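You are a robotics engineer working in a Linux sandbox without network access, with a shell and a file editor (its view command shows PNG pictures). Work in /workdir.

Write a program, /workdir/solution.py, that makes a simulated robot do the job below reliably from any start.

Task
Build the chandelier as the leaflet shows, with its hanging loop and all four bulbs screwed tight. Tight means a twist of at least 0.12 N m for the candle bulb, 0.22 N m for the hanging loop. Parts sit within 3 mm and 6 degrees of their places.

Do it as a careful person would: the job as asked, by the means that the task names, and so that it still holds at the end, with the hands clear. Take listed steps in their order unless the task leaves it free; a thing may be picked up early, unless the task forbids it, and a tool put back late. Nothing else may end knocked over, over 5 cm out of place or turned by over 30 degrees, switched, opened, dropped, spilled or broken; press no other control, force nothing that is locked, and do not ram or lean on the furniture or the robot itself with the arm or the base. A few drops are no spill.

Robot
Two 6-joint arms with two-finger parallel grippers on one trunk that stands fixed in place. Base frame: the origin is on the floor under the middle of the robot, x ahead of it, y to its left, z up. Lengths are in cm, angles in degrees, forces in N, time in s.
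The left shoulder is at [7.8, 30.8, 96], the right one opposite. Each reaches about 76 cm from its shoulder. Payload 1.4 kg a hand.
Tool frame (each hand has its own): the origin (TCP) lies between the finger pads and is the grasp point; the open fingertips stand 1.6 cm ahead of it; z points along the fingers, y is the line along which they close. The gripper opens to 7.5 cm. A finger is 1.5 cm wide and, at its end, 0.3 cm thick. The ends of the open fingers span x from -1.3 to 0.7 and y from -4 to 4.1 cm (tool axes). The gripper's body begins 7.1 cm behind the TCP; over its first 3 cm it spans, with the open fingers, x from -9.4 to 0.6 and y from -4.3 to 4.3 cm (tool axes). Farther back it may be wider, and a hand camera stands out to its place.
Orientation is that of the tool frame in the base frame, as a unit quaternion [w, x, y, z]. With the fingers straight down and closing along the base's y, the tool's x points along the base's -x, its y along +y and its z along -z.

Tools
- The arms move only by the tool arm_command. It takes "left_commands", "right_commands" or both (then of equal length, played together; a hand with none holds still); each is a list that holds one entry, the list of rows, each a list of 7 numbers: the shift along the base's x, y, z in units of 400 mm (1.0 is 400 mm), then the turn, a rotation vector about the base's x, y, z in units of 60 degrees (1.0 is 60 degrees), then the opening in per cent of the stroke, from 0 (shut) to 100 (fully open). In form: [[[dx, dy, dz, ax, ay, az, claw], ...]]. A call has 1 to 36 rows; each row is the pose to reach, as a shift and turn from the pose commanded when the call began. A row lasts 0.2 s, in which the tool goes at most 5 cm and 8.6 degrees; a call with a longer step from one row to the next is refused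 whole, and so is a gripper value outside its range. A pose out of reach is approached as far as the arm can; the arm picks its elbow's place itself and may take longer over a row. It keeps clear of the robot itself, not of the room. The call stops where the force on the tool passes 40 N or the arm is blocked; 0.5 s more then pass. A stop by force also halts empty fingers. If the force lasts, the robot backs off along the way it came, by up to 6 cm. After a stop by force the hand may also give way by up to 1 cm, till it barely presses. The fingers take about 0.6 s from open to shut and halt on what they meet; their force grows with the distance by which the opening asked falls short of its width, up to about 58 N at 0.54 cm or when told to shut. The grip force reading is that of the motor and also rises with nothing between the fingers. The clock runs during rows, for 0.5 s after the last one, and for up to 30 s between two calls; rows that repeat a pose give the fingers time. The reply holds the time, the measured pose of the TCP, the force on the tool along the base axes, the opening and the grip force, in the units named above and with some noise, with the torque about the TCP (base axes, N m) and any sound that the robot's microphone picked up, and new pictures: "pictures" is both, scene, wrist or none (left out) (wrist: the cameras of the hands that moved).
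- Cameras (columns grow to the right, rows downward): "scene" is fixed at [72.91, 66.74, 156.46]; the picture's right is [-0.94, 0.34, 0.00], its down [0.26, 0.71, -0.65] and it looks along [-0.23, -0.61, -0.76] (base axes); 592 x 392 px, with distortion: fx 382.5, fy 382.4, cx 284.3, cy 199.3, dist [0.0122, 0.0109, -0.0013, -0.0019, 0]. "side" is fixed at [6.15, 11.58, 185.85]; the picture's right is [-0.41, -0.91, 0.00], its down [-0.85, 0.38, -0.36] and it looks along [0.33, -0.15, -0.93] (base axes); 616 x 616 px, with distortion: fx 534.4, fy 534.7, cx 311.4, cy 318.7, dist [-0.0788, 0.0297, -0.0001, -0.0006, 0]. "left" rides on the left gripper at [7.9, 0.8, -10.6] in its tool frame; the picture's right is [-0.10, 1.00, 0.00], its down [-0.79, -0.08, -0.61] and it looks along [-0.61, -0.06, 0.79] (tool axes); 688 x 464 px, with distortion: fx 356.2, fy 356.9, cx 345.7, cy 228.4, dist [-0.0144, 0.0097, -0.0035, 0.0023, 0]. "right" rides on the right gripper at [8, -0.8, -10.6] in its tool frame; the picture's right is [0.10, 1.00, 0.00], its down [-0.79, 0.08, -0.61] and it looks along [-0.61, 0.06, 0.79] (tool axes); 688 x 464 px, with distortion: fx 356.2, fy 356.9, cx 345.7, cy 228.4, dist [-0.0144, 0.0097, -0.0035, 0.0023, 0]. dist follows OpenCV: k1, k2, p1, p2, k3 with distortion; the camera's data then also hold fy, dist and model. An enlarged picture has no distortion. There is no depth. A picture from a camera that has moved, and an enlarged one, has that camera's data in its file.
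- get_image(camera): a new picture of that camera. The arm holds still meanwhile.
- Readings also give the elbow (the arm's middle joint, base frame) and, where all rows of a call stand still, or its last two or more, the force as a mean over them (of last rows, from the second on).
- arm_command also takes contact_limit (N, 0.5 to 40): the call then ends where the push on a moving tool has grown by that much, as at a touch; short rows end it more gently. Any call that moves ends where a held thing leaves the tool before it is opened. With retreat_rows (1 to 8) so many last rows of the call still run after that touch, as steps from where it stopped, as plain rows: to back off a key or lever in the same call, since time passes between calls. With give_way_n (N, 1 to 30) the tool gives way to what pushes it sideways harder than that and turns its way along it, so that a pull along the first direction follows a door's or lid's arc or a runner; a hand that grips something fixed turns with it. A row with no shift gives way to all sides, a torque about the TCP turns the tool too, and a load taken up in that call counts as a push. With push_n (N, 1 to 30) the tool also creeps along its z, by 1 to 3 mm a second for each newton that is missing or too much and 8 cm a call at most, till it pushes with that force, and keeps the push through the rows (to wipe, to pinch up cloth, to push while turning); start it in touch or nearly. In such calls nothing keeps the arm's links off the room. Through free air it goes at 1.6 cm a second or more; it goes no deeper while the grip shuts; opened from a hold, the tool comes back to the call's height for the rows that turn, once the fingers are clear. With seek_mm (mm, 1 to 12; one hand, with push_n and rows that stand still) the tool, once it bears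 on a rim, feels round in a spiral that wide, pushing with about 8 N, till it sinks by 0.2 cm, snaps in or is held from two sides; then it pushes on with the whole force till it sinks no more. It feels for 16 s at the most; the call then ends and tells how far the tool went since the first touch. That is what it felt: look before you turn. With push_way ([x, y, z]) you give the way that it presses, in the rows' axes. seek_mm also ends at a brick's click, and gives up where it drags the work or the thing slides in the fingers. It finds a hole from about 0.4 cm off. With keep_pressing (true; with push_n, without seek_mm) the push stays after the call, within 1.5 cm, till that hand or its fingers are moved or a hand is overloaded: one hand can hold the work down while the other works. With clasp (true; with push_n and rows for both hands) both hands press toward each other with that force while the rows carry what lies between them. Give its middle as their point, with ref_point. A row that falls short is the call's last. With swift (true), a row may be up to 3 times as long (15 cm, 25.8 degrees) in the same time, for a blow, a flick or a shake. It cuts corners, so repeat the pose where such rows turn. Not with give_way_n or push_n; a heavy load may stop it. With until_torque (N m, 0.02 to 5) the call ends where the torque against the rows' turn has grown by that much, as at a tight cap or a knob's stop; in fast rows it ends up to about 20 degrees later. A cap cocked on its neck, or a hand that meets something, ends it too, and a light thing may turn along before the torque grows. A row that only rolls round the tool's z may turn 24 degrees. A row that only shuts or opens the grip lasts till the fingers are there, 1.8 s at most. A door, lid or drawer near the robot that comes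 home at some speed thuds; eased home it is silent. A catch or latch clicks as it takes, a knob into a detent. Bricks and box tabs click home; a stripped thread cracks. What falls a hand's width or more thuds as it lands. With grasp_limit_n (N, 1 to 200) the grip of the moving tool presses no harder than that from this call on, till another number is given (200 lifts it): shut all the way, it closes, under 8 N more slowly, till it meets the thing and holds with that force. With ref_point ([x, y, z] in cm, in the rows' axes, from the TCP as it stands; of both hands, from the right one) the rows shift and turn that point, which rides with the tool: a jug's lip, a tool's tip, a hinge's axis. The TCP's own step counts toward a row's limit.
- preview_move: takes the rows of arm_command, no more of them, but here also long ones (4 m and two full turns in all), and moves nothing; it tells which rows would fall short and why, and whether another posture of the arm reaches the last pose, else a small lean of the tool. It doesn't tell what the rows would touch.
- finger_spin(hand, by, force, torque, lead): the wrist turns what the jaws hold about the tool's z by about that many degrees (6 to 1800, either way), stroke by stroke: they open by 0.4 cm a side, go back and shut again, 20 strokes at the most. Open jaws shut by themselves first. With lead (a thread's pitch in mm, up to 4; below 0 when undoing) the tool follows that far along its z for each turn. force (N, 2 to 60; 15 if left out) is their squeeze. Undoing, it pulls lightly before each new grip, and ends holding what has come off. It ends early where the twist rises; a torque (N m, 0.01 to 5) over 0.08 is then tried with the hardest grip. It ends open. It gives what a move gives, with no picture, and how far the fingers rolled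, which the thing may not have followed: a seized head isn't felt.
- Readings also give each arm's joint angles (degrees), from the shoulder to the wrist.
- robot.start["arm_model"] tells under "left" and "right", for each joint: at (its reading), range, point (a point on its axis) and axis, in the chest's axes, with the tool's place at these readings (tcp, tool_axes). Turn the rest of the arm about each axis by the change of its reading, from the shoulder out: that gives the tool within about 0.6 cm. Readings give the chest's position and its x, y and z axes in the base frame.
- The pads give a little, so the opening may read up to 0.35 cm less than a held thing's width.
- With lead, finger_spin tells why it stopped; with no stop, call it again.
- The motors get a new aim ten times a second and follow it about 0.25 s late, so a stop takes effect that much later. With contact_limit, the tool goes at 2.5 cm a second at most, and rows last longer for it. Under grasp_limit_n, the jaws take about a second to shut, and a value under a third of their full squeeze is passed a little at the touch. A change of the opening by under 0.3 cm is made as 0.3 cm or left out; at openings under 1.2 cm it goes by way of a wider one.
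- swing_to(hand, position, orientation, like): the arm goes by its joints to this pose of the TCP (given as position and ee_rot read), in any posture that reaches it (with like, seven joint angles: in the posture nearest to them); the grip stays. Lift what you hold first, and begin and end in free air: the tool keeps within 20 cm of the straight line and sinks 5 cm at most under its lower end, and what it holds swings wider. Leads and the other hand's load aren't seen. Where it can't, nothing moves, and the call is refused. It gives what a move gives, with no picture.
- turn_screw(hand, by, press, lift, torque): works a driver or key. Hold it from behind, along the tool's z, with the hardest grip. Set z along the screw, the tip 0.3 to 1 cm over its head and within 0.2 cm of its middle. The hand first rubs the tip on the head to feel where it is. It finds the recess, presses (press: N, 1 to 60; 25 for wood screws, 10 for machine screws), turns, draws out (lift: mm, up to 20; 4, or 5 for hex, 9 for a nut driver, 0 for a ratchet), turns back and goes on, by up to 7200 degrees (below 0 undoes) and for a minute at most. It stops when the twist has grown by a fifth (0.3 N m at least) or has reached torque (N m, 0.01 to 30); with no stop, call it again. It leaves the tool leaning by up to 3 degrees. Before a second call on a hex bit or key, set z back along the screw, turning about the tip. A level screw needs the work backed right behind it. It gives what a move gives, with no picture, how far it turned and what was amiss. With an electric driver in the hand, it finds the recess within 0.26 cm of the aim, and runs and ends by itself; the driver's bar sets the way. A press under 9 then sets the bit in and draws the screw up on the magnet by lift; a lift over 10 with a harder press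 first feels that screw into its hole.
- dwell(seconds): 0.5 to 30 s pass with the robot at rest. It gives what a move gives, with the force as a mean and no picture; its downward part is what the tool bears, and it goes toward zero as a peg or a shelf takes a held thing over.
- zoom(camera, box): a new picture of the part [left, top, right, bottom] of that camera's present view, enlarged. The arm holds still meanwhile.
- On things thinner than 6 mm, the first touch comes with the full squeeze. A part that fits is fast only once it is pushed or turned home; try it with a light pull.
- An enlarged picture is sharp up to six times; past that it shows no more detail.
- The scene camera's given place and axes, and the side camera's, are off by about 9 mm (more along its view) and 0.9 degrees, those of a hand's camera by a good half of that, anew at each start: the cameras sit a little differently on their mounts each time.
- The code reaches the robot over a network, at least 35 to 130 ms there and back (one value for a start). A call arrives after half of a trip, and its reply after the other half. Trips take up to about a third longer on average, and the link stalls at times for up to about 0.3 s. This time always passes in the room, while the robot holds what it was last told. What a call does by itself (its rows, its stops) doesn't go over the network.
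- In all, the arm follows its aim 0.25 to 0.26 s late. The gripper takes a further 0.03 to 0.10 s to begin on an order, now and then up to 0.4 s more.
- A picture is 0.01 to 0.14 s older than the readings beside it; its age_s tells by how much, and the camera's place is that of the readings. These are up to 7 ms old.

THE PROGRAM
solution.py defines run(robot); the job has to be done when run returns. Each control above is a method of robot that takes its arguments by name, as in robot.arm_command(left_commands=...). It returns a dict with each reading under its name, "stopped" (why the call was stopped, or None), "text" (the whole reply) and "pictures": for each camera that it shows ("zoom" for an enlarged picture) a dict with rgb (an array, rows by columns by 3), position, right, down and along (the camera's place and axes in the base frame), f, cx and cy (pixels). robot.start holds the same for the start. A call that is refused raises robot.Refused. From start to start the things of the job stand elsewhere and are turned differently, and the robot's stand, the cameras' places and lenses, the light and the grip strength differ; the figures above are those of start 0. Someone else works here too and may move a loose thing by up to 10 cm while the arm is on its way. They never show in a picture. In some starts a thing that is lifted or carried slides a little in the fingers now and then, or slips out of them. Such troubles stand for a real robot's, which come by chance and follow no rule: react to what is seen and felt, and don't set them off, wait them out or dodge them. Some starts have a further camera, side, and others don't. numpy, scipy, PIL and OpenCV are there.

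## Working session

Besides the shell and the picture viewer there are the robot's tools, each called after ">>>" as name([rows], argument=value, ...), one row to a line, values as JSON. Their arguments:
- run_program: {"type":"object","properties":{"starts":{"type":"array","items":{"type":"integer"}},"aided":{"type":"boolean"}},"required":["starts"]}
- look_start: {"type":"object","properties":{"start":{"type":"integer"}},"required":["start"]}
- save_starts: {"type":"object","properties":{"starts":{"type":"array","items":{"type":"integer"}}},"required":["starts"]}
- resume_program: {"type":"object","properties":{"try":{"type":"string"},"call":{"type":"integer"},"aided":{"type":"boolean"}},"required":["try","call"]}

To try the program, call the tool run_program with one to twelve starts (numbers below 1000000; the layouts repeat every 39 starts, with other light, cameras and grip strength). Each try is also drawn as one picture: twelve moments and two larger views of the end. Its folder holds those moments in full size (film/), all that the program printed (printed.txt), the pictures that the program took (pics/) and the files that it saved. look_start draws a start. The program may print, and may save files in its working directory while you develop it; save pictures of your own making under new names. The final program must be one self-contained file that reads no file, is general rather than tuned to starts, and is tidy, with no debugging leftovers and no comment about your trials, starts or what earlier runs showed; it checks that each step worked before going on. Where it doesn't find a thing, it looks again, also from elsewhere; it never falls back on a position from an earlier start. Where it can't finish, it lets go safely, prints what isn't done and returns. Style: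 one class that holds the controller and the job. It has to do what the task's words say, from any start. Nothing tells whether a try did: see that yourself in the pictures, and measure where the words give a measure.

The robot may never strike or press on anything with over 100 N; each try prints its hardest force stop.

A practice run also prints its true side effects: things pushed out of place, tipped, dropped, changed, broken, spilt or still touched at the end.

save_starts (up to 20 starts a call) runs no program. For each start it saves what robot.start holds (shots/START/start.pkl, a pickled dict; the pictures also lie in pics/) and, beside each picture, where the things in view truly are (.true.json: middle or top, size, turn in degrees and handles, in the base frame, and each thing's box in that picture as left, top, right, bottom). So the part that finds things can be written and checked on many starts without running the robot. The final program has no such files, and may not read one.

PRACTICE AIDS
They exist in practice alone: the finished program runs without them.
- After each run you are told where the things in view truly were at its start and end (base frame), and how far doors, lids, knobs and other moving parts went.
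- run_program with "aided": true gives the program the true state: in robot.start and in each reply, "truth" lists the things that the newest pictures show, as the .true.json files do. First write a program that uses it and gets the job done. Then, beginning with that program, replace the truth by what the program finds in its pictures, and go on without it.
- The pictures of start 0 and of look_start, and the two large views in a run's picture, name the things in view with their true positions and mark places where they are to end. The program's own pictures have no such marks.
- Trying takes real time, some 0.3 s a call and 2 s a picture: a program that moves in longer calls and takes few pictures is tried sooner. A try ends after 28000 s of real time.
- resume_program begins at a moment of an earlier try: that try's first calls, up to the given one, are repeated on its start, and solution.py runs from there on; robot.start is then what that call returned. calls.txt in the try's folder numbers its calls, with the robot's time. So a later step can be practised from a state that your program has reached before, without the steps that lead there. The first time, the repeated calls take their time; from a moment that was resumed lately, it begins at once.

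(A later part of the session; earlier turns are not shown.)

```bash
cd /workdir; cat src/k_skills.py
```

```text
    # ------------------------------------------------------------ handling

    def close_on(self, plan):
        """Go to a thing, see that it is still there, and close the fingers on it."""
        hand, item, arm = plan.hand, plan.item, self.arms[plan.hand]
        before = item.frame
        self.travel(hand, raised(before @ plan.grasp, hover_over(item)), plan.opening)
        if not self.sight_loose(self.look(hand), item):
            raise Setback(f"the {item.kind.name} is not where it was")
        if is_round(item.kind, item.frame):
            item.frame = pose(item.frame[:3, 3], before[:3, :3])
        change = gap(item.frame @ plan.grasp, before @ plan.grasp)
        if length(change[:3]) > 1.2 or length(change[3:]) > 8:
            raise Setback(f"the {item.kind.name} has moved")
        goal = item.frame @ plan.grasp
        self.glide(hand, raised(goal, 1.5))
        self.glide(hand, goal, 0.5)
        miss = gap(self.tool(hand), goal)
        if length(miss[:2]) > 0.25 or miss[2] > 0.25:
            self.glide(hand, goal, 0.5)
        if self.tool(hand)[2, 3] > goal[2, 3] + 0.6:
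            raise Setback(f"the fingers do not get down beside the {item.kind.name}")
        held = inverse(self.tool(hand)) @ item.frame
        if abs(self.grip(hand, 0.0, item.kind.squeeze) - grasps_of(item.kind).width + 0.1) > 0.45:
            self.grip(hand, plan.opening)
            raise Setback(f"the fingers have missed the {item.kind.name}")
        arm.item, arm.wary, self.last_taken = item, True, item
        arm.held = arm.gripped = pose(-Y * carry(held, item.kind.grips[0][0])[1]) @ held

    def take(self, plan):
        """Pick a part up, and note how to put it back."""
        hand, item, place = plan.hand, plan.item, plan.item.seat
        self.close_on(plan)
        self.arms[hand].source = Record(hand=hand, item=item, grasp=plan.grasp, opening=plan.opening, goal=item.frame,
                                        holder=item.holder, seat=place, yaw=0.0, drop=0.0)
        item.holder = item.seat = None
        height = item.frame[2, 3] + hover_over(item) + 3.0 * (item.kind is ARM)
        if place:
            place.part, place.done = None, False
            self.rock(hand, raised(item.frame, place.mouth + 0.4), NO_FORCE)
        self.rise(hand, height - item.frame[2, 3])

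    def let_go(self, hand, widest=STROKE):
        """Open the fingers a little and rise clear of the thing."""
        arm = self.arms[hand]
        item, arm.item = arm.item, None
        self.grip(hand, min(widest, girth(item.kind, item.frame) + 1.2))
        self.rise(hand, hover_over(item))

    def set_down(self, plan):
        """Carry the held part to its goal on the table or in a holder."""
        hand, item = plan.hand, plan.item
        self.travel(hand, raised(plan.goal @ plan.grasp, 4.0))
        self.sight_held(hand, [self.look(hand)])
        goal = straight = self.tool_for(hand, plan.goal)
        if np.isinf(self.stand_costs(hand, goal[None], (0, 2), grasps_of(item.kind).width, self.others(item), -0.3))[0]:
            goal = plan.goal @ plan.grasp
            goal = raised(goal, max(0, TABLE - carry(goal @ self.arms[hand].held, item.shape.skin)[:, 2].min()))
        self.glide(hand, raised(goal, 2.0 if plan.holder else 0.6))
        if plan.holder and goal is straight:
            self.rock(hand, plan.goal)
        else:
            self.glide(hand, raised(goal, -0.15), 0.25, force=-0.8 * Z)
        item.frame, item.holder = plan.goal, plan.holder
        try:
            self.let_go(hand, plan.opening)
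        finally:
            item.frame = plan.goal
        self.sight_loose(self.look(hand), item)

    def tool_for(self, hand, frame):
        """The tool's pose that puts the held thing at a pose; a round one may be turned about its own axis."""
        arm = self.arms[hand]
        tool = frame @ inverse(arm.held)
        if arm.item.kind is ARM or arm.item.kind.period and not is_upright(frame):
            return tool
        now = self.tool(hand) @ arm.held
        return pose(frame[:3, 3], swing(now[:3, 2], frame[:3, 2]) @ now[:3, :3]) @ inverse(arm.held)

    def slide_hub(self, plan):
        """Slide the hub over the table with the hand taking about half of its weight."""
        hand, arm = plan.hand, self.arms[plan.hand]
        self.close_on(plan)
        goal = plan.goal @ inverse(arm.held)
        pull = 6 * Z + 2 * unit(gap(goal, self.tool(hand))[:3] * (1, 1, 0))
        try:
            self.follow(hand, [self.joints(hand)], 6 * Z, 0.6)
            for _ in range(3):
                self.glide(hand, goal, 1.0, force=pull, stride=1.2)
                miss = gap(goal, self.tool(hand))[:3] * (1, 1, 0)
                if length(miss) < 0.7:
                    break
                pull = 6 * Z + pull * (1, 1, 0) * 0.6 + np.minimum(1.5 * length(miss), 3) * unit(miss)
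        finally:
            arm.item = None
            self.hub.frame = pose(np.r_[self.hub.frame[:2, 3], TABLE], turn(Z * heading(self.hub.frame[:3, 0])))
            self.release(hand, 4.0)
        self.rise(hand, 6.0)
        self.find_chandelier()

    def rake(self, item):
        """Draw a part to where it can be taken, with the shut fingers pressed on its top."""
        plan = self.choose_rake(item)
        if np.isinf(plan.cost):
            raise Setback(f"no hand can move the {item.kind.name}")
        hand, before = plan.hand, middle_of(item)
        self.travel(hand, raised(plan.tool, 3.0), 0.0)
        self.glide(hand, plan.tool, 0.5)
        try:
            self.glide(hand, raised(plan.tool, -0.3), 0.2, force=-2 * Z)
            self.glide(hand, pose(plan.pull - 0.3 * Z) @ plan.tool, 0.4, force=0.3 * plan.pull - 2 * Z)
        finally:
            item.frame = pose((gap(self.tool(hand), plan.tool)[:3]) * (1, 1, 0)) @ item.frame
        self.rise(hand, 5.0)
        view = self.look_at(middle_of(item), 26)
        if view and self.sight_loose(view, item) and length(middle_of(item) - before) < 1.0:
            raise Setback(f"the {item.kind.name} has not gone along")

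    def aim_at(self, hand, place):
        """Look at the held part and its seat together. Returns the seat's pose as this hand sees it."""
        item, base = self.arms[hand].item, self.base_of(place)
        mouth = carry(raised(self.seat_pose(place), place.mouth), place.kind.tip)
        views = [self.look(hand), self.look(hand, (mouth + middle_of(item)) / 2, 6.5 if place.kind is ARM else 5.0)]
        if not self.sight_held(hand, views):
            raise Setback(f"the {item.kind.name} does not sit in the hand as it should")
        frame = self.sight_base(views, base, mouth)
        if frame is None:
            self.seats_in_doubt = True
            raise Setback(f"the seat of the {item.kind.name} is not where it was")
        frame = pose((frame @ place.frame)[:3, 3], turn(Z * heading(frame[:3, 0])) @ place.frame[:3, :3])
        self.check_room(hand, self.tool_for(hand, raised(frame, place.mouth - 0.5)))
        return frame

    def check_room(self, hand, tool):
        """A part that has turned in the fingers may need a pose for which the arm has no room."""
        arm = self.arms[hand]
        joints = readings_for(hand, tool[None], arm.errors)
        if self.rooms(hand, joints, hand_balls(0.0)[-len(BODY_BALLS):], self.others(arm.item)).min() < -0.3:
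            raise Setback(f"there is no room to fit the {arm.item.kind.name} as it is held")

    def tipped(self, hand, frame, lean, shift):
        """The tool's pose that puts the held part at a pose, leant about its tip by a vector (degrees) and shifted."""
        tip = carry(frame, self.arms[hand].item.kind.tip)
        return pose(tip + shift, turn(np.cross(Z, lean))) @ pose(-tip) @ self.tool_for(hand, frame)

    def tip_from(self, hand, frame):
        """How far the held part's tip is from where it would be with the part at a pose."""
        item = self.arms[hand].item
        return carry(item.frame, item.kind.tip) - carry(frame, item.kind.tip)

    def best_way(self, hand, mouth, ways, costs):
        """The way across a mouth along which the hand sweeps the held part best, and the part's lean for it."""
        item = self.arms[hand].item
        leans = ways * (TIPPING if item.kind.peg else -TIPPING)
        tools = np.array([self.tipped(hand, mouth, lean, 0.5 * Z) for lean in leans])
        best = self.stand_costs(hand, tools, [0], grasps_of(item.kind).width, self.others(item), -0.5, costs).argmin()
        return ways[best], leans[best]

    def touch_down(self, hand, mouth, way, lean, short, depth):
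        """Set the leant part on the mouth of its seat, short of the middle. Returns the height of its tip there."""
        for _ in range(3):
            self.glide(hand, self.tipped(hand, mouth, lean, 0.5 * Z - short * way), 0.3)
            self.glide(hand, self.tipped(hand, mouth, lean, -depth * Z - short * way), 0.2, force=-1.2 * Z)
            touch = self.tip_from(hand, mouth)
            if touch[2] < -0.6 or abs(touch @ np.cross(Z, way)) < 0.15 and abs(touch @ way + short) < 0.2:
                break
        return touch[2]

    def feel_in(self, hand, place, attempt):
        """Tip the held part, set it on the mouth of its seat short of the middle, and sweep it on while righting it.

        Its low edge dips in and so leads it to the middle. Returns the seat's pose if the part has sunk in."""
        mouth = raised(self.aim_at(hand, place), place.mouth)
        outward = unit((mouth[:3, 3] - foot(hand)) * (1, 1, 0))
        ways = about(2, np.arange(45, 360, 90)) @ mouth[:3, 0] if place.kind is ARM else about(2, YAWS[::3]) @ outward
        way, lean = self.best_way(hand, mouth, ways, 3 * np.abs(ways @ outward) + attempt * self.random.uniform(0, 2, len(ways)))
        self.glide(hand, self.tipped(hand, mouth, lean, Z - 0.25 * way), 0.6)
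        mouth = raised(self.aim_at(hand, place), place.mouth)
        self.touch_down(hand, mouth, way, lean, 0.25, 0.2)
        leant, ahead, depth, push = (np.interp(range(16), (0, 5, 12, 15), values) for values in SWEEP)
        tools = np.array([self.tipped(hand, mouth, a * lean, b * way - c * Z) for a, b, c in zip(leant, ahead, depth)])
        self.follow(hand, self.readings(hand, tools), push[:, None] * way - 1.2 * Z)
        end = self.tip_from(hand, mouth)
        if end[2] < -0.45 and length(end[:2]) < (0.9 if place.kind is ARM and end[2] < -0.6 else 0.45):
            return pose(end * (1, 1, 0) - place.mouth * Z) @ mouth
        return None

    def press(self, hand, mouth, lean, shift, push):
        """Press the leant part lightly toward a place at its seat's mouth. Returns where its tip has got to.

        A jolt as the thread takes may stop the arm, which then goes on."""
        tool = self.tipped(hand, mouth, lean, shift)
        self.check_room(hand, tool)
        try:
            self.glide(hand, tool, 0.1, force=push - 1.2 * Z)
        except Setback:
            self.glide(hand, tool, 0.1, force=push - 1.2 * Z)
        return self.tip_from(hand, mouth)

    def feel_socket(self, hand, place, attempt):
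        """Set the held bulb's pin on the rim of its socket and move it across, step by step, till it drops in.

        It moves along the camera's line of sight, where the aim is least sure. Returns the seat's pose if the pin
        has sunk to where the thread begins; beside the socket it would sink further."""
        over = self.tool_for(hand, raised(self.seat_pose(place), place.mouth + HOVER))
        ahead = unit(np.cross(over[:3, 1], Z))
        ahead *= np.copysign(1, ahead @ over[:3, :3] @ (0.3, 0, 1))
        self.glide(hand, self.choose_lookout(hand, place, over, ahead), 0.8)
        mouth = raised(self.aim_at(hand, place), place.mouth)
        self.glide(hand, over, 0.8)
        mouth = pose((0.0, 0.0, 0.25, -0.25, 0.0)[attempt] * np.cross(Z, ahead)) @ mouth
        way, lean = self.best_way(hand, mouth, np.array([ahead, -ahead]), np.roll((0.0, 5.0), attempt))
        rim = self.touch_down(hand, mouth, way, lean, 0.6, 0.45)
        if rim < -0.5:
            return None
        for along in (-0.25, 0.0, 0.25, 0.55):
            entry = self.press(hand, mouth, lean, along * way + (rim - 0.3) * Z, 0.8 * way)
            if entry[2] < rim - 0.22:
                break
        bottom = entry * (1, 1, 0) + (rim - 0.8) * Z
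        depth = rim - self.press(hand, mouth, 0 * lean, bottom, NO_FORCE)[2]
        if max(rim - entry[2], depth) < 0.22 or depth > 0.92:
            return None
        depth += self.right_bulb(hand, mouth)
        tip = self.tip_from(hand, mouth)
        if depth < 0.52:
            with contextlib.suppress(Setback):
                self.rock(hand, pose(tip - 0.4 * Z) @ mouth, -1.5 * Z)
            depth += tip[2] - self.tip_from(hand, mouth)[2]
            tip = self.tip_from(hand, mouth)
        if 0.45 < depth < 1.0 and length(tip[:2]) < 0.8:
            return pose(tip * (1, 1, 0) - place.mouth * Z) @ mouth
        return None

    def right_bulb(self, hand, mouth):
        """Look whether the held bulb has got cocked in its socket, and right it. Returns how far it has sunk by that."""
        arm, sunk = self.arms[hand], 0.0
        for _ in range(3):
            held = arm.held
            self.sight_held(hand, [self.look(hand, middle_of(arm.item), 6.0)])
            if not 3 < np.degrees(length(arm.item.frame[:2, 2])) < 16:
                arm.held, arm.item.frame = held, self.tool(hand) @ held
                break
            tip = self.tip_from(hand, mouth)
            sunk += tip[2] - self.press(hand, mouth, np.zeros(3), tip - 0.4 * Z, NO_FORCE)[2]
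        return sunk

    def rock(self, hand, frame, force=-2.5 * Z):
        """Take the held part up or down to a pose, rocking it less and less so that it does not bind."""
        height = self.tip_from(hand, frame)[2]
        shares = np.linspace(1, 0, 20)
        leans = about(2, 1080 * shares) @ X * 2.0 * np.minimum(2 * shares, 1)[:, None]
        tools = [self.tipped(hand, frame, lean, height * max(2 * share - 1, 0) * Z) for lean, share in zip(leans, shares)]
        self.follow(hand, self.readings(hand, np.array(tools)), force)

    def lower(self, hand, place, goal):
        """Take a part that has entered its seat on down to a pose. Returns whether it may be let go there."""
        if not place.thread and place.kind is not ARM:
            self.glide(hand, self.tool_for(hand, goal), 0.8, force=-0.5 * Z)
        for _ in range(2):
            if self.tip_from(hand, goal)[2] > 0.4:
                self.rock(hand, goal)
        miss = self.tip_from(hand, goal)
        return miss[2] < 0.6 and length(miss[:2]) < 0.6 if place.kind is ARM else miss[2] < 0.6 + place.mouth / 2

    def insert(self, plan):
        """Bring the held part to its seat and let it go there.

        An arm's rings can be mistaken for one another; so if it misses twice, it is measured anew from its grip."""
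        hand, place, item, arm = plan.hand, plan.seat, plan.item, self.arms[plan.hand]
        turned = pose(axes=turn(Z * plan.yaw))
        self.travel(hand, raised(self.seat_pose(place) @ turned @ plan.grasp, place.mouth + HOVER))
        for attempt in range(5):
            arm.wary = attempt not in (2, 3)
            if attempt == 2 and place.kind is ARM:
                arm.held, item.frame = arm.gripped, self.tool(hand) @ arm.gripped
            frame = (self.feel_socket if place.kind is BULB else self.feel_in)(hand, place, attempt)
            if frame is not None and self.lower(hand, place, raised(frame, plan.drop)):
                break
            self.draw_back(hand)
        else:
            self.seats_in_doubt = True
            raise Setback(f"the {place.kind.name} does not go onto its seat")
        axes = frame[:3, :3] if place.kind is ARM else turn(Z * heading(item.frame[:3, 0]))
        self.follow(hand, [self.joints(hand)], -0.5 * Z, 0.3)
        try:
            self.let_go(hand)
        finally:
            item.frame = pose(self.seat_pose(place)[:3, 3] + plan.drop * bool(place.thread) * Z, axes)
            item.seat, place.part, place.turned = place, item, 0.0

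    def twist(self, hand):
        """The torque (N m) that holds the hand back in a clockwise turn, beyond its own friction."""
        return self.state[hand + "_torque"][2] - WRIST_DRAG

    def circle(self, plan, item, yaw, force=None):
        """Take the hand round the axis of a standing part to a yaw."""
        yaws = np.linspace(plan.yaw, yaw, int(abs(yaw - plan.yaw) / 7) + 2)[1:]
        tools, plan.yaw = turning_tools(item.kind, item.frame, yaws, plan.tilt), yaw
        self.follow(plan.hand, readings_for(plan.hand, tools, self.arms[plan.hand].errors), force)

    def stroke(self, plan, item):
        """Grip a part on its thread and turn it as far as the hand can. Returns whether it has got tight.

        As it comes home the steps get smaller, and the hand presses so that the table holds the chandelier."""
        hand, place, thread = plan.hand, item.seat, item.seat.thread
        floor = self.seat_pose(place)[2, 3]
        try:
            if self.grip(hand, 0.0, thread.squeeze) < item.kind.grips[0][2] - 0.8:
                raise Setback(f"the fingers have missed the {item.kind.name}")
            while plan.yaw > plan.low:
                step = min(plan.yaw - plan.low, 4 if plan.firm else np.clip(thread.home - 60 - place.turned, 10, 65))
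                sink = np.clip(item.frame[2, 3] - floor, 0, step / 360 * thread.pitch)
                item.frame = raised(spun(item.frame, item.frame[:3, 3], -step), -sink)
                place.turned += step
                self.circle(plan, item, plan.yaw - step, -(50 if plan.firm else 25) * thread.twist * Z)
                twist = self.twist(hand)
                plan.firm = plan.firm + 1 if twist > 0.11 else 0
                if plan.firm > 1 and twist > thread.twist + max(0.06, 0.28 - 0.04 * plan.firm):
                    return True
            return False
        finally:
            self.release(hand, plan.opening)

    def screw(self, item):
        """Turn a part that stands on its thread, stroke by stroke. Returns whether it has got tight."""
        plan, place = self.choose_strokes(item.kind, item.frame, self.others(item)), item.seat
        if np.isinf(plan.cost):
            raise Setback(f"no hand can turn the {item.kind.name}")
        plan.yaw, plan.firm, limit, tight = plan.entry, 0, place.turned + 2100, False
        self.travel(plan.hand, raised(turning_tools(item.kind, item.frame, plan.yaw, plan.tilt), 4.5), plan.opening)
        if self.height_of(self.look(plan.hand), item) is None and self.setbacks < 2:
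            raise Setback(f"the {item.kind.name} does not show on its thread")
        self.glide(plan.hand, turning_tools(item.kind, item.frame, plan.yaw, plan.tilt), 0.8)
        while not tight and place.turned < limit:
            start = plan.high - ((plan.high - heading(item.frame[:3, 0])) % 180 if item.kind.period else 0)
            self.circle(plan, item, start if start > plan.low + 15 else plan.high)
            tight = self.stroke(plan, item)
        self.circle(plan, item, plan.entry)
        self.rise(plan.hand, 5.5)
        return tight
```

```bash
cd /workdir; cat src/l_job.py; cat dev/exp4.py dev/tail.py dev/rp.py dev/build.py
```

```text
    # ------------------------------------------------------------ the steps

    def set_aside(self, item, places, site, reserved=()):
        plan = self.choose_spot(item, places, site, reserved)
        if np.isfinite(plan.cost):
            self.take(plan)
            self.set_down(plan)
            return
        view = self.look_at(middle_of(item), 26)
        if view and not self.sight_loose(view, item):
            raise Setback(f"the {item.kind.name} is not where it was")
        if np.isfinite(self.ease(item, self.others(item))) and not self.setbacks:
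            raise Setback(f"there is no better place for the {item.kind.name}")
        self.rake(item)

    def in_the_way(self, site, lane):
        """The loose parts that lie where the chandelier is to stand or pass, or that would be out of reach beside it."""
        whole, found = self.built(site), []
        for step in self.steps[1:]:
            then = self.built(site, step[0].kind)
            for item in self.loose(step[0].kind):
                touches = max(overlap(item, other) for other in then + whole[:5] + lane) > -1.0
                if not touches and length(middle_of(item) - site[:3, 3]) < 31:
                    rest = [other for other in self.others(item) if other is not self.hub and other.kind is not ARM]
                    ease, fixed = self.ease(item, rest), [other for other in rest if not other.kind.grips]
                    touches = self.ease(item, rest + then) > ease + 3.5 or np.isinf(ease) and np.isinf(self.ease(item, fixed))
                if touches:
                    found.append((item, step))
        return found

    def make_room(self):
        """One move toward a hub that stands at its site with nothing in the way. Once it has an arm, it stays."""
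        if not self.comb([HUB, ARM], np.array([35.0, 0.0, TABLE])):
            raise Setback("the hub or an arm is not to be found")
        self.hub = next(item for item in self.things if item.kind is HUB)
        if len(self.group()) > 1:
            self.site = Record(cost=0.0, frame=self.hub.frame, start=self.hub.frame, stays=True)
        site = self.site = self.site if self.site and self.site.start is self.hub.frame else self.choose_site()
        if np.isinf(site.cost):
            raise Setback("there is no room to build the chandelier")
        count = 0 if site.stays else int(length(site.frame[:3, 3] - self.hub.frame[:3, 3]) / 2) + 2
        lane = [thing(HUB, pose(place)) for place in np.linspace(self.hub.frame[:3, 3], site.frame[:3, 3], count)[1:]]
        blocking = self.in_the_way(site.frame, lane)
        if blocking:
            costs = [self.ease(item, self.others(item)) + self.setbacks * self.random.uniform(0, 4) for item, _ in blocking]
            self.set_aside(*blocking[int(np.argmin(costs))], site.frame, lane)
        elif not site.stays:
            self.slide_hub(self.choose_slide(site.frame))
        else:
            self.cleared = self.hub.frame

    def has_room(self):
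        """Whether the hub stands about where room was made for it."""
        return self.cleared is not None and length(gap(self.hub.frame, self.cleared) / (3, 3, 3, 90, 90, 15)) < 1

    def loose(self, sort):
        return [item for item in self.things if item.kind is sort and not item.seat]

    def mount(self, step):
        """One move toward a finished step: fetch a part and fit it, or see a fitted one home. Returns whether all is done.

        An arm that no hand can turn far enough for its seat gets there by way of another seat."""
        sort = step[0].kind
        if self.seats_in_doubt:
            self.find_seats()
        if all(place.done or not place.part for place in step):
            if sort is ARM and not self.has_room():
                self.make_room()
                return False
            if not self.loose(sort) and not self.comb([sort], self.hub.frame[:3, 3], True):
                raise Setback(f"the next {sort.name} is not to be found")
            empty, fitted = [place for place in step if not place.part], [place.part for place in step if place.part]
            plan = self.choose(self.loose(sort), empty)
            hard = np.isinf(plan.cost) and plan.item is self.last_taken
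            if sort is ARM and fitted and (plan.cost > 10 + 3 * self.setbacks if is_upright(plan.item.frame) else hard):
                plan = min(plan, self.choose(fitted, empty), key=lambda plan: plan.cost)
            if np.isinf(plan.cost):
                self.set_aside(plan.item, [plan.seat], self.hub.frame)
                return False
            self.take(plan)
            self.insert(plan)
            plan.seat.effort = plan.cost + 3
        self.finish(next(place for place in step if place.part and not place.done))
        return all(place.done for place in step)

    def finish(self, place):
        """See that the part on a seat is there and home, and screw it tight if it has a thread."""
        item, name = place.part, place.kind.name
        height = self.inspect(item, item.frame[2, 3] - self.seat_pose(place)[2, 3])
        if height is None:
            self.forget(item)
            if self.comb([item.kind], middle_of(item), True):
                place.part = None
                raise Setback(f"the {name} has fallen off its seat")
            self.things.append(item)
        self.draw_back(min(SIDE, key=lambda hand: self.arms[hand].parked))
        place.tries += 1
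        if place.thread:
            tight = self.screw(item)
            if not place.base:
                self.find_chandelier()
            height = self.inspect(item)
            if not tight and (height or 0) > 0.5:
                item.seat = place.part = None
            if not tight or (height or 0) > 0.3 and place.tries < 2:
                raise Setback(f"the {name} is not tight on its seat")
        elif (height or 0) > 0.15 + 0.1 * place.tries and np.isfinite(self.ease(item, self.others(item))):
            item.seat = place.part = None
            raise Setback(f"the {name} has stuck above its place")
        place.done, place.seen = True, height is not None

    def recover(self):
        """Get the hands empty and clear: a held part goes back to where it was, and one that has fallen is looked for."""
        for hand, arm in self.arms.items():
            item = arm.item
            if item and self.grip(hand, 0.0, item.kind.squeeze) < 0.4:
                arm.item = None
                self.forget(item)
            self.draw_back(hand)
            if arm.item:
                (self.insert if arm.source.seat else self.set_down)(arm.source)
            elif item:
                self.comb([item.kind], middle_of(item), True)

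    def persist(self, move, moves):
        """Repeat a move till it tells that its work is done, recovering from setbacks. Returns whether it has got there."""
        for _ in range(moves):
            try:
                self.recover()
                done, self.setbacks = move(), 0
                if done:
                    return True
            except Setback as trouble:
                print(f"Setback: {trouble}.")
                self.setbacks += 1
                if self.setbacks > 6:
                    break
        return False

    def leave(self):
        """Put down what is still held and take the hands away."""
        self.recover()
        for hand in SIDE:
            self.park(hand)
        return True

    def build(self):
        going = self.hub or self.persist(self.survey, 3)
        for step in self.steps:
            going = going and (all(place.done for place in step) or self.persist(functools.partial(self.mount, step), 45))
        self.setbacks = 0
        self.persist(self.leave, 4)
        faults = [f"{place.kind.name} not {'seen in its place' if place.done else 'fitted'}"
                  for step in self.steps for place in step if not (place.done and place.seen)]
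        print(f"Not done: {', '.join(faults)}." if faults else "The chandelier is built.")


def run(robot):
    Builder(robot).build()
_take=Dev.take
CHANCE={'arm':.25,'hub cover':.4,'oak column':.8,'brass collar':.6,'hanging loop':.7,'candle cup':.5,'candle sleeve':.85,'candle bulb':0}
def _t(s,plan):
    _take(s,plan)
    name=plan.item.kind.name
    if not s.dropped and s.cleared is not None and s.dice.uniform()<CHANCE[name]:
        s.dropped=True
        s.grip(plan.hand,grasps_of(plan.item.kind).width+0.5)
        raise Setback(f'TEST drop of {name}')
Dev.take=_t
def _finish(s,place,_f=Dev.finish):
    s.dropped=False
    if place.thread:
        s.log('loop height',s.inspect(place.part,0.8));place.done=True;return
    _f(s,place)
Dev.finish=_finish
def _build(s):
    s.dropped=False;s.dice=np.random.default_rng(int(abs(sum(s.state['left_position']))*1000))
    s.persist(s.survey,3)
    def go(step):
        s.setbacks=0
        try: ok=s.persist(functools.partial(s.mount,step),30)
        except RuntimeError as e:
            if 'enough' in str(e): raise
            ok=False
        print('STEP',step[0].kind.name,ok,'at call',s.n);return ok
    go(s.steps[0])
    k=[i for i in s.dice.permutation(4) if s.steps[0][i].part][:2]
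    all(go(step) for step in s.steps[1:5])
    go([s.steps[5][i] for i in k]) and go([s.steps[6][i] for i in k])
Dev.build=_build
_call=Dev.call
def _c(s,*a,**k):
    if s.n>560: raise RuntimeError('enough')
    return _call(s,*a,**k)
Dev.call=_c
# ---- development tail
import pickle,time,os,traceback,functools,sys
np.set_printoptions(precision=2,suppress=True,linewidth=200)
KINDS={k:v for k,v in list(globals().items()) if isinstance(v,Record) and hasattr(v,'rests')}
class Pk(pickle.Pickler):
    def persistent_id(s,o):
        if isinstance(o,Record):
            for k,v in KINDS.items():
                if o is v: return ('k',k)
                if o is v.shape: return ('s',k)
class Un(pickle.Unpickler):
    def persistent_load(s,p): return KINDS[p[1]] if p[0]=='k' else KINDS[p[1]].shape
def patch(b):
    for a in b.arms.values(): vars(a).setdefault('mounts',[]);vars(a).setdefault('wary',True);vars(a).setdefault('gripped',a.held)
    if b.cleared is None and any(p.part for p in b.steps[0]): b.cleared=b.hub.frame
    for old,new in zip(sum(b.steps,[]),sum(leaflet_steps(),[])): old.thread=new.thread;vars(old).setdefault('seen',old.done)
def dump_state(b,f):
    for a in b.arms.values(): a.lens.rgb=None;a.lens.maps={}
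    Pk(open(f,'wb')).dump({k:v for k,v in vars(b).items() if k not in('robot','logf','state','last_view','prev_views')}|{'state':{k:v for k,v in b.state.items() if k not in('pictures','arm_model','truth')}})
def overlay(view,things):
    im=view.rgb[:,:,::-1].copy();block_view(view,things)
    for t in things:
        d=outline(view,t.shape,t.frame,t)
        for p in d.pixels: cv2.circle(im,tuple(np.round(p*16).astype(int)),13,(0,255,0),-1,cv2.LINE_AA,4)
    return im
def short(x):
    if isinstance(x,Record):
        if hasattr(x,'rests'): return x.name
        if hasattr(x,'rating'): return f'{x.kind.name.split()[-1]}@{middle_of(x)}'
        if hasattr(x,'mouth'): return f'seat:{x.kind.name.split()[-1]}{round(heading((x.base or x).frame[:3,0]))}'
        if hasattr(x,'rgb'): return 'view'
        return '{'+' '.join(f'{k}={short(v)}' for k,v in vars(x).items() if k not in('lane',))+'}'
    if isinstance(x,np.ndarray) and x.shape==(4,4): return f'<{x[:3,3]} tilt {np.degrees(np.arccos(min(1,abs(x[2,2])))):.0f} yaw {heading(x[:3,0]):.0f}>'
    if isinstance(x,(float,np.floating)): return f'{x:.2f}'
    if isinstance(x,(list,tuple)): return '['+', '.join(short(y) for y in x[:4])+(']' if len(x)<5 else '...]')
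    return str(x).replace('\n',' ')[:80]
class Dev(Builder):
    n=0;depth=0;last_view=None
    quiet=0;record=False
    def log(s,*a):
        if s.quiet: return
        s.logf.write(f'{s.n:4d} {s.state["t"]:6.1f} '+' '*s.depth+' '.join(str(x) for x in a)+'\n');s.logf.flush()
    def call(s,control,**k):
        r=super().call(control,**k);s.n+=1
        if s.record:
            with open('replies.pkl','ab') as f: pickle.dump((s.n,control,{**{a:b for a,b in r.items() if a!='truth'},'pictures':{c:{**p,'rgb':cv2.imencode('.png',p['rgb'],[cv2.IMWRITE_PNG_COMPRESSION,1])[1]} for c,p in (r.get('pictures') or {}).items()}}),f)
        more=[l for l in r['text'].split('\n') if l.strip() and 'stops so far' not in l and not l.strip().startswith(('left','right','chest','t:','pictures'))] if control not in('zoom','get_image') else []
        if more or r.get('stopped'): s.log('!',r.get('stopped'),*more)
        return r
    def look(s,*a,**k):
        v=super().look(*a,**k);v.n=s.n;s.last_view=v;s.prev_views=(getattr(s,'prev_views',[])+[v])[-2:];return v
    def follow(s,hand,path,force=None,*a,**k):
        try: return super().follow(hand,path,force,*a,**k)
        finally:
            arm=s.arms[hand];e=gap(s.read(hand),links(hand,np.array(path)[-1])[3])
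            s.log('.',hand[0],len(path),s.tool(hand)[:3,3],'miss',e,'' if force is None else f'F{np.reshape(force,(-1,3))[-1]}',np.array(s.state[hand+'_force']).round(0),f'op {s.state[hand+"_opening"]}',*(['tip',carry(arm.item.frame,arm.item.kind.tip)-getattr(s,'mouth',np.zeros(3))] if arm.item else []))
    def tip_from(s,hand,frame):
        r=super().tip_from(hand,frame);s.log('tip',r);return r
    def tipped(s,hand,frame,lean,shift):
        s.mouth=carry(frame,s.arms[hand].item.kind.tip);return super().tipped(hand,frame,lean,shift)
def wrap_(name,save=False,pic=False,args=True):
    inner=getattr(Dev,name)
    def f(s,*a,**k):
        if save: dump_state(s,f'state_{s.n:04d}_{name}.pkl')
        t0=time.process_time()
        if not name.startswith(('choose','in_the','grip','twist','sight','height','aim')): s.log(name,*[short(x) for x in a if args])
        s.depth+=1;s.quiet+=name=='choose_site';held={h:x.held for h,x in s.arms.items()};r='EXC'
        try:
            r=inner(s,*a,**k);return r
        except Setback as e: r='SETBACK '+str(e);raise
        finally:
            s.depth-=1;s.quiet-=name=='choose_site';dt=time.process_time()-t0;extra=[]
            if name=='sight_held': extra=[gap(s.arms[a[0]].held,held[a[0]])];inner_=[Record(**{**vars(v),'frame':v.mount}) for v in a[1] if isinstance(v,Record)];[block_view(v,[]) for v in inner_];s.log('fit sight_held','%.2f share %.2f'%rating_of(inner_,s.arms[a[0]].item.shape,s.arms[a[0]].held),*extra)
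            if name=='sight_loose': extra=[short(a[1]),round(a[1].rating,2)]
            if r is not None or extra: s.log('->',name,short(r),*extra,f'cpu {dt:.1f}' if dt>0.5 else '')
            if pic and s.last_view is not None: cv2.imwrite(f'v{s.last_view.n:04d}_{name}.jpg',np.hstack([cv2.resize(overlay(v,s.things),(688,464)) for v in (s.prev_views if name=='aim_at' else [s.last_view])]))
    setattr(Dev,name,f)
_best_fit=best_fit;CUR=[None]
def best_fit(views,shape,frames,*a,**k):
    r=_best_fit(views,shape,frames,*a,**k)
    if CUR[0] and sys._getframe(1).f_code.co_name not in('polish','discover','fits'): CUR[0].log('fit',sys._getframe(1).f_code.co_name,f'{r[1]:.2f} share {r[2]:.2f}',gap(r[0],frames[0]))
    return r
for _n in('survey','mount','make_room','screw'):
    if hasattr(Dev,_n): wrap_(_n,save=True,args=_n!='mount')
for _n in('choose','choose_spot','choose_strokes','choose_slide','choose_site','choose_lookout','find_seats','in_the_way','take','insert','set_down','slide_hub','feel_in','feel_socket','rake','choose_rake','comb','find_chandelier','twist','grip','sight_held','finish','inspect','rock','lower'):
    if hasattr(Dev,_n): wrap_(_n,args=_n in('comb',))
for _n in('sight_loose','aim_at','height_of'): wrap_(_n,pic=True,args=False)
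def run(robot):
    if robot.start['t']>1: robot.start['pictures']=pickle.load(open('/workdir/shots/0/start.pkl','rb'))['pictures']
    Dev.record=True;b=Dev(robot);b.logf=open('log.txt','w');CUR[0]=b
    if os.path.exists('/workdir/dev/resume.txt') and robot.start['t']>1:
        st=min((Un(open(f,'rb')).load() for f in open('/workdir/dev/resume.txt').read().split()),key=lambda st:abs(st['state']['t']-robot.start['t']));st.pop('state');vars(b).update(st);b.depth=0;patch(b)
    import builtins;globals()['print']=lambda *a:(b.log('PRINT',*a),builtins.print(*a))
    try: b.build()
    except BaseException: b.log(traceback.format_exc());traceback.print_exc(limit=-2)
    dump_state(b,'state_end.pkl');print('calls',b.n,'cpu',round(time.process_time()),'MB',__import__('resource').getrusage(0).ru_maxrss//1024,'seated',sum(bool(p.part) for st in b.steps for p in st))
_persist=Dev.recover
def _rec(s):
    if s.setbacks>4: raise RuntimeError('dev abort')
    _persist(s)
Dev.recover=_rec
"replay helpers: from rp import *; b=at('024_start2',97); b.look(...) etc."
import sys,glob,pickle,os,json
from build import devsource
exec(devsource())
class Replay:
    class Refused(Exception): pass
    def __init__(s,run,n):
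        s.start=pickle.load(open('/workdir/shots/0/start.pkl','rb'));s.rep={};s.n=n
        p=f'/workdir/runs/{run}/replies.pkl'
        if os.path.exists(p):
            with open(p,'rb') as f:
                try:
                    while True: k,c,r=pickle.load(f);s.rep[k]=(c,r)
                except EOFError: pass
    def get(s,k):
        c,r=s.rep[k];return c,{**r,'pictures':{a:{**p,'rgb':cv2.imdecode(p['rgb'],1)} for a,p in r['pictures'].items()}}
    def __getattr__(s,name):
        def f(**k):
            s.n+=1
            if s.n not in s.rep: raise EOFError('end of record')
            c,r=s.get(s.n)
            if c!=name: raise EOFError(f'diverged at {s.n}: {name} for {c}')
            return r
        return f
def at(run,n,log=True):
    fs=sorted(f for f in glob.glob(f'/workdir/runs/{run}/state_[0-9]*.pkl') if int(os.path.basename(f)[6:10])<=n and 'screw' not in f) if n!='end' else [f'/workdir/runs/{run}/state_end.pkl']
    st=Un(open(fs[-1],'rb')).load();r=Replay(run,st.get('n',0));b=Dev(r);b.state.update(st.pop('state'));vars(b).update(st);b.depth=0;patch(b)
    b.logf=sys.stdout if log else open('/dev/null','w');CUR[0]=b;os.makedirs('/tmp/rp',exist_ok=True);os.chdir('/tmp/rp');return b
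def picture(path):
    j=json.load(open(path[:-4]+'.json'));j['rgb']=cv2.imread(path)[:,:,::-1].copy();return j
import glob,sys
def source(): return ''.join(open(f).read().rstrip('\n')+'\n\n\n' for f in sorted(glob.glob('/workdir/src/*.py'))).replace('\n\n\n    ','\n\n    ').rstrip('\n')+'\n'
def devsource(): return source()+'\n\n'+open('/workdir/dev/tail.py').read()
if __name__=='__main__':
    s=source() if sys.argv[1:]==['final'] else devsource()+'\n'.join(sys.argv[1:])+'\n'
    compile(s,'solution.py','exec');open('/workdir/solution.py','w').write(s)
```

```bash
cd /workdir/runs; for s in 362 364 365 367; do echo == $s; cat 040_start$s/printed.txt | head -30; grep -n "PRINT\|comb\|SETBACK" 040_start$s/log.txt | cut -c1-150 | head -40; done
```

```text
== 362
Setback: TEST drop of arm.
Setback: TEST drop of arm.
Setback: the arm is not where it was.
Setback: the arm does not go onto its seat.
Setback: the arm is not where it was.
Setback: the arm is not where it was.
Setback: the next arm is not to be found.
Setback: the next arm is not to be found.
Setback: the arm is not where it was.
Setback: the arm is not where it was.
STEP arm False at call 535
STEP hub cover True at call 560
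Traceback (most recent call last):
  File "solution.py", line 1274, in send
    stopped = self.call("arm_command", **{hand + "_commands": [rows]}, **options)["stopped"]
              ~~~~~~~~~^^^^^^^^^^^^^^^^^^^^^^^^^^^^^^^^^^^^^^^^^^^^^^^^^^^^^^^^^^
  File "solution.py", line 2576, in _c
    if s.n>560: raise RuntimeError('enough')
                ^^^^^^^^^^^^^^^^^^^^^^^^^^^^
RuntimeError: enough
calls 561 cpu 512 MB 367 seated 4
24:  42  102.6  comb [hub, rack of arms, hub cover, oak column...] [40.  0. 74.]
25:  42  102.6  -> comb True 
29:  42  102.6   comb [hub, arm] [35.  0. 74.]
30:  42  102.6   -> comb True 
54:  56  151.1   comb [hub, arm] [35.  0. 74.]
55:  56  151.1   -> comb True 
75:  68  175.0   comb [hub, arm] [35.  0. 74.]
76:  68  175.0   -> comb True 
90:  75  190.7 -> mount SETBACK TEST drop of arm cpu 1.0
91:  75  190.7 PRINT Setback: TEST drop of arm.
93:  76  191.7 comb [arm] [43.67 36.1  88.82] True
99:  86  224.1 -> comb True cpu 20.7
155: 113  270.0 -> mount SETBACK TEST drop of arm cpu 0.7
156: 113  270.0 PRINT Setback: TEST drop of arm.
158: 114  271.0 comb [arm] [33.39 36.21 88.85] True
161: 118  281.0 -> comb True cpu 16.2
171: 124  304.4    comb [arm] [28.01 36.3  80.71] True
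193: 165  442.6    -> comb False cpu 58.0
195: 165  442.6  -> take SETBACK the arm is not where it was cpu 64.4
196: 165  442.6 -> mount SETBACK the arm is not where it was cpu 65.2
197: 165  442.6 PRINT Setback: the arm is not where it was.
354: 231  574.0  -> insert SETBACK the arm does not go onto its seat cpu 6.0
355: 231  574.0 -> mount SETBACK the arm does not go onto its seat cpu 6.9
356: 231  574.0 PRINT Setback: the arm does not go onto its seat.
427: 265  652.9    comb [arm] [31.41 32.76 76.03] True
431: 271  676.2    -> comb True cpu 19.9
433: 271  676.2  -> take SETBACK the arm is not where it was cpu 21.1
434: 271  676.2 -> mount SETBACK the arm is not where it was cpu 31.7
435: 271  676.2 PRINT Setback: the arm is not where it was.
587: 342  831.4    comb [arm] [30.85 26.25 75.07] True
611: 385  979.4    -> comb False cpu 67.3
613: 385  979.4  -> take SETBACK the arm is not where it was cpu 68.4
614: 385  979.4 -> mount SETBACK the arm is not where it was cpu 82.3
615: 385  979.4 PRINT Setback: the arm is not where it was.
617: 385  979.4  comb [arm] [32.43 13.6  74.  ] True
646: 433 1138.4  -> comb False cpu 51.7
647: 433 1138.4 -> mount SETBACK the next arm is not to be found cpu 51.7
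648: 433 1138.4 PRINT Setback: the next arm is not to be found.
650: 433 1138.4  comb [arm] [32.43 13.6  74.  ] True
679: 481 1303.1  -> comb False cpu 52.0
== 364
Setback: TEST drop of arm.
Setback: the left arm was stopped: stopped in row 8 (left hand): the held thing left the tool; the commanded pose is now the measured one.
Setback: the next arm is not to be found.
Setback: the next arm is not to be found.
Setback: the next arm is not to be found.
Setback: the next arm is not to be found.
Setback: the next arm is not to be found.
STEP arm False at call 457
Setback: TEST drop of hub cover.
STEP hub cover True at call 493
Setback: TEST drop of oak column.
STEP oak column True at call 526
Setback: TEST drop of brass collar.
STEP brass collar True at call 557
Traceback (most recent call last):
  File "solution.py", line 1274, in send
    stopped = self.call("arm_command", **{hand + "_commands": [rows]}, **options)["stopped"]
              ~~~~~~~~~^^^^^^^^^^^^^^^^^^^^^^^^^^^^^^^^^^^^^^^^^^^^^^^^^^^^^^^^^^
  File "solution.py", line 2576, in _c
    if s.n>560: raise RuntimeError('enough')
                ^^^^^^^^^^^^^^^^^^^^^^^^^^^^
RuntimeError: enough
calls 561 cpu 548 MB 364 seated 6
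24:  42  107.1  comb [hub, rack of arms, hub cover, oak column...] [40.  0. 74.]
25:  42  107.1  -> comb True 
29:  42  107.1   comb [hub, arm] [35.  0. 74.]
30:  42  107.1   -> comb True 
54:  56  153.0   comb [hub, arm] [35.  0. 74.]
55:  56  153.0   -> comb True 
78:  70  187.4   comb [hub, arm] [35.  0. 74.]
79:  70  187.4   -> comb True 
102:  84  232.8   comb [hub, arm] [35.  0. 74.]
103:  84  232.8   -> comb True 
123:  96  257.7   comb [hub, arm] [35.  0. 74.]
124:  96  257.7   -> comb True 
139: 104  280.2 -> mount SETBACK TEST drop of arm cpu 1.5
140: 104  280.2 PRINT Setback: TEST drop of arm.
142: 105  281.3 comb [arm] [28.9  15.89 88.63] True
144: 107  285.3 -> comb True cpu 1.1
155: 113  299.4  -> take SETBACK the left arm was stopped: stopped in row 8 (left hand): the held thing l 
156: 113  299.4 -> mount SETBACK the left arm was stopped: stopped in row 8 (left hand): the held thing l cpu 1.4
157: 113  299.4 PRINT Setback: the left arm was stopped: stopped in row 8 (left hand): the held thing left the tool; the commanded pose is now the mea
159: 114  300.2 comb [arm] [28.74 16.1  88.62] True
183: 157  464.1 -> comb False cpu 77.8
331: 226  591.0  comb [arm] [33.67 -6.44 74.  ] True
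359: 273  733.8  -> comb False cpu 45.7
360: 273  733.8 -> mount SETBACK the next arm is not to be found cpu 45.7
361: 273  733.8 PRINT Setback: the next arm is not to be found.
363: 273  733.8  comb [arm] [33.67 -6.44 74.  ] True
390: 319  920.9  -> comb False cpu 85.1
391: 319  920.9 -> mount SETBACK the next arm is not to be found cpu 85.1
392: 319  920.9 PRINT Setback: the next arm is not to be found.
394: 319  920.9  comb [arm] [33.67 -6.44 74.  ] True
421: 365 1099.0  -> comb False cpu 83.7
422: 365 1099.0 -> mount SETBACK the next arm is not to be found cpu 83.7
423: 365 1099.0 PRINT Setback: the next arm is not to be found.
425: 365 1099.0  comb [arm] [33.67 -6.44 74.  ] True
452: 411 1283.0  -> comb False cpu 84.7
453: 411 1283.0 -> mount SETBACK the next arm is not to be found cpu 84.7
454: 411 1283.0 PRINT Setback: the next arm is not to be found.
456: 411 1283.0  comb [arm] [33.67 -6.44 74.  ] True
483: 457 1447.9  -> comb False cpu 65.9
484: 457 1447.9 -> mount SETBACK the next arm is not to be found cpu 65.9
== 365
Setback: TEST drop of arm.
Setback: the next arm is not to be found.
Setback: the next arm is not to be found.
Setback: the next arm is not to be found.
Setback: the next arm is not to be found.
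Setback: the next arm is not to be found.
STEP arm False at call 434
Setback: TEST drop of hub cover.
STEP hub cover True at call 465
Setback: TEST drop of oak column.
STEP oak column True at call 496
Setback: TEST drop of brass collar.
STEP brass collar True at call 531
STEP hanging loop True at call 554
Traceback (most recent call last):
  File "solution.py", line 1402, in look
    picture = self.call("get_image", camera=hand)["pictures"][hand]
              ~~~~~~~~~^^^^^^^^^^^^^^^^^^^^^^^^^^
  File "solution.py", line 2576, in _c
    if s.n>560: raise RuntimeError('enough')
                ^^^^^^^^^^^^^^^^^^^^^^^^^^^^
RuntimeError: enough
calls 561 cpu 460 MB 363 seated 7
24:  42  110.2  comb [hub, rack of arms, hub cover, oak column...] [40.  0. 74.]
25:  42  110.2  -> comb True 
29:  42  110.2   comb [hub, arm] [35.  0. 74.]
30:  42  110.2   -> comb True 
54:  56  159.7   comb [hub, arm] [35.  0. 74.]
55:  56  159.7   -> comb True 
77:  69  200.2   comb [hub, arm] [35.  0. 74.]
78:  69  200.2   -> comb True 
98:  81  224.7   comb [hub, arm] [35.  0. 74.]
99:  81  224.7   -> comb True 
113:  88  241.4 -> mount SETBACK TEST drop of arm cpu 1.2
114:  88  241.4 PRINT Setback: TEST drop of arm.
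116:  89  242.4 comb [arm] [33.69 35.71 88.53] True
138: 130  382.9 -> comb False cpu 63.5
285: 195  498.4  comb [arm] [33.93 10.68 74.  ] True
313: 242  645.5  -> comb False cpu 46.9
314: 242  645.5 -> mount SETBACK the next arm is not to be found cpu 46.9
315: 242  645.5 PRINT Setback: the next arm is not to be found.
317: 242  645.5  comb [arm] [33.93 10.68 74.  ] True
346: 290  811.5  -> comb False cpu 57.9
347: 290  811.5 -> mount SETBACK the next arm is not to be found cpu 57.9
348: 290  811.5 PRINT Setback: the next arm is not to be found.
350: 290  811.5  comb [arm] [33.93 10.68 74.  ] True
379: 338  993.0  -> comb False cpu 73.9
380: 338  993.0 -> mount SETBACK the next arm is not to be found cpu 73.9
381: 338  993.0 PRINT Setback: the next arm is not to be found.
383: 338  993.0  comb [arm] [33.93 10.68 74.  ] True
412: 386 1159.8  -> comb False cpu 58.6
413: 386 1159.8 -> mount SETBACK the next arm is not to be found cpu 58.6
414: 386 1159.8 PRINT Setback: the next arm is not to be found.
416: 386 1159.8  comb [arm] [33.93 10.68 74.  ] True
445: 434 1315.0  -> comb False cpu 53.9
446: 434 1315.0 -> mount SETBACK the next arm is not to be found cpu 53.9
447: 434 1315.0 PRINT Setback: the next arm is not to be found.
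448: 434 1315.0 PRINT STEP arm False at call 434
459: 441 1327.1 -> mount SETBACK TEST drop of hub cover 
460: 441 1327.1 PRINT Setback: TEST drop of hub cover.
462: 442 1328.7 comb [hub cover] [ 36.22 -35.9   80.5 ] True
464: 444 1331.1 -> comb True 
511: 465 1366.3 PRINT STEP hub cover True at call 465
== 367
Setback: TEST drop of arm.
Setback: the arm is not where it was.
Setback: the next arm is not to be found.
Setback: the next arm is not to be found.
Setback: the next arm is not to be found.
Setback: the next arm is not to be found.
STEP arm False at call 481
STEP hub cover True at call 504
Setback: TEST drop of oak column.
STEP oak column True at call 540
Setback: TEST drop of brass collar.
Traceback (most recent call last):
  File "solution.py", line 1274, in send
    stopped = self.call("arm_command", **{hand + "_commands": [rows]}, **options)["stopped"]
              ~~~~~~~~~^^^^^^^^^^^^^^^^^^^^^^^^^^^^^^^^^^^^^^^^^^^^^^^^^^^^^^^^^^
  File "solution.py", line 2576, in _c
    if s.n>560: raise RuntimeError('enough')
                ^^^^^^^^^^^^^^^^^^^^^^^^^^^^
RuntimeError: enough
calls 561 cpu 538 MB 364 seated 5
24:  42  101.4  comb [hub, rack of arms, hub cover, oak column...] [40.  0. 74.]
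25:  42  101.4  -> comb True 
29:  42  101.4   comb [hub, arm] [35.  0. 74.]
30:  42  101.4   -> comb True 
54:  56  147.5   comb [hub, arm] [35.  0. 74.]
55:  56  147.5   -> comb True 
79:  71  185.8   comb [hub, arm] [35.  0. 74.]
80:  71  185.8   -> comb True 
103:  85  224.4   comb [hub, arm] [35.  0. 74.]
104:  85  224.4   -> comb True 
125:  98  252.3   comb [hub, arm] [35.  0. 74.]
126:  98  252.3   -> comb True 
281: 169  375.5 -> mount SETBACK TEST drop of arm cpu 1.1
282: 169  375.5 PRINT Setback: TEST drop of arm.
285: 170  376.8 comb [arm] [33.4   9.94 88.46] True
313: 217  539.3 -> comb False cpu 65.3
361: 238  576.2  comb [arm] [38.8   4.89 74.  ] True
364: 242  585.7  -> comb True cpu 12.0
369: 244  606.1    comb [arm] [37.65 19.79 75.76] True
393: 287  744.8    -> comb False cpu 61.3
395: 287  744.8  -> take SETBACK the arm is not where it was cpu 62.7
396: 287  744.8 -> mount SETBACK the arm is not where it was cpu 83.4
397: 287  744.8 PRINT Setback: the arm is not where it was.
399: 287  744.8  comb [arm] [38.8   4.89 74.  ] True
428: 335  909.6  -> comb False cpu 65.0
429: 335  909.6 -> mount SETBACK the next arm is not to be found cpu 65.0
430: 335  909.6 PRINT Setback: the next arm is not to be found.
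432: 335  909.6  comb [arm] [38.8   4.89 74.  ] True
463: 385 1091.4  -> comb False cpu 67.8
464: 385 1091.4 -> mount SETBACK the next arm is not to be found cpu 67.8
465: 385 1091.4 PRINT Setback: the next arm is not to be found.
467: 385 1091.4  comb [arm] [38.8   4.89 74.  ] True
496: 433 1273.1  -> comb False cpu 83.1
497: 433 1273.1 -> mount SETBACK the next arm is not to be found cpu 83.1
498: 433 1273.1 PRINT Setback: the next arm is not to be found.
500: 433 1273.1  comb [arm] [38.8   4.89 74.  ] True
529: 481 1448.9  -> comb False cpu 73.6
530: 481 1448.9 -> mount SETBACK the next arm is not to be found cpu 73.6
531: 481 1448.9 PRINT Setback: the next arm is not to be found.
532: 481 1448.9 PRINT STEP arm False at call 481
```

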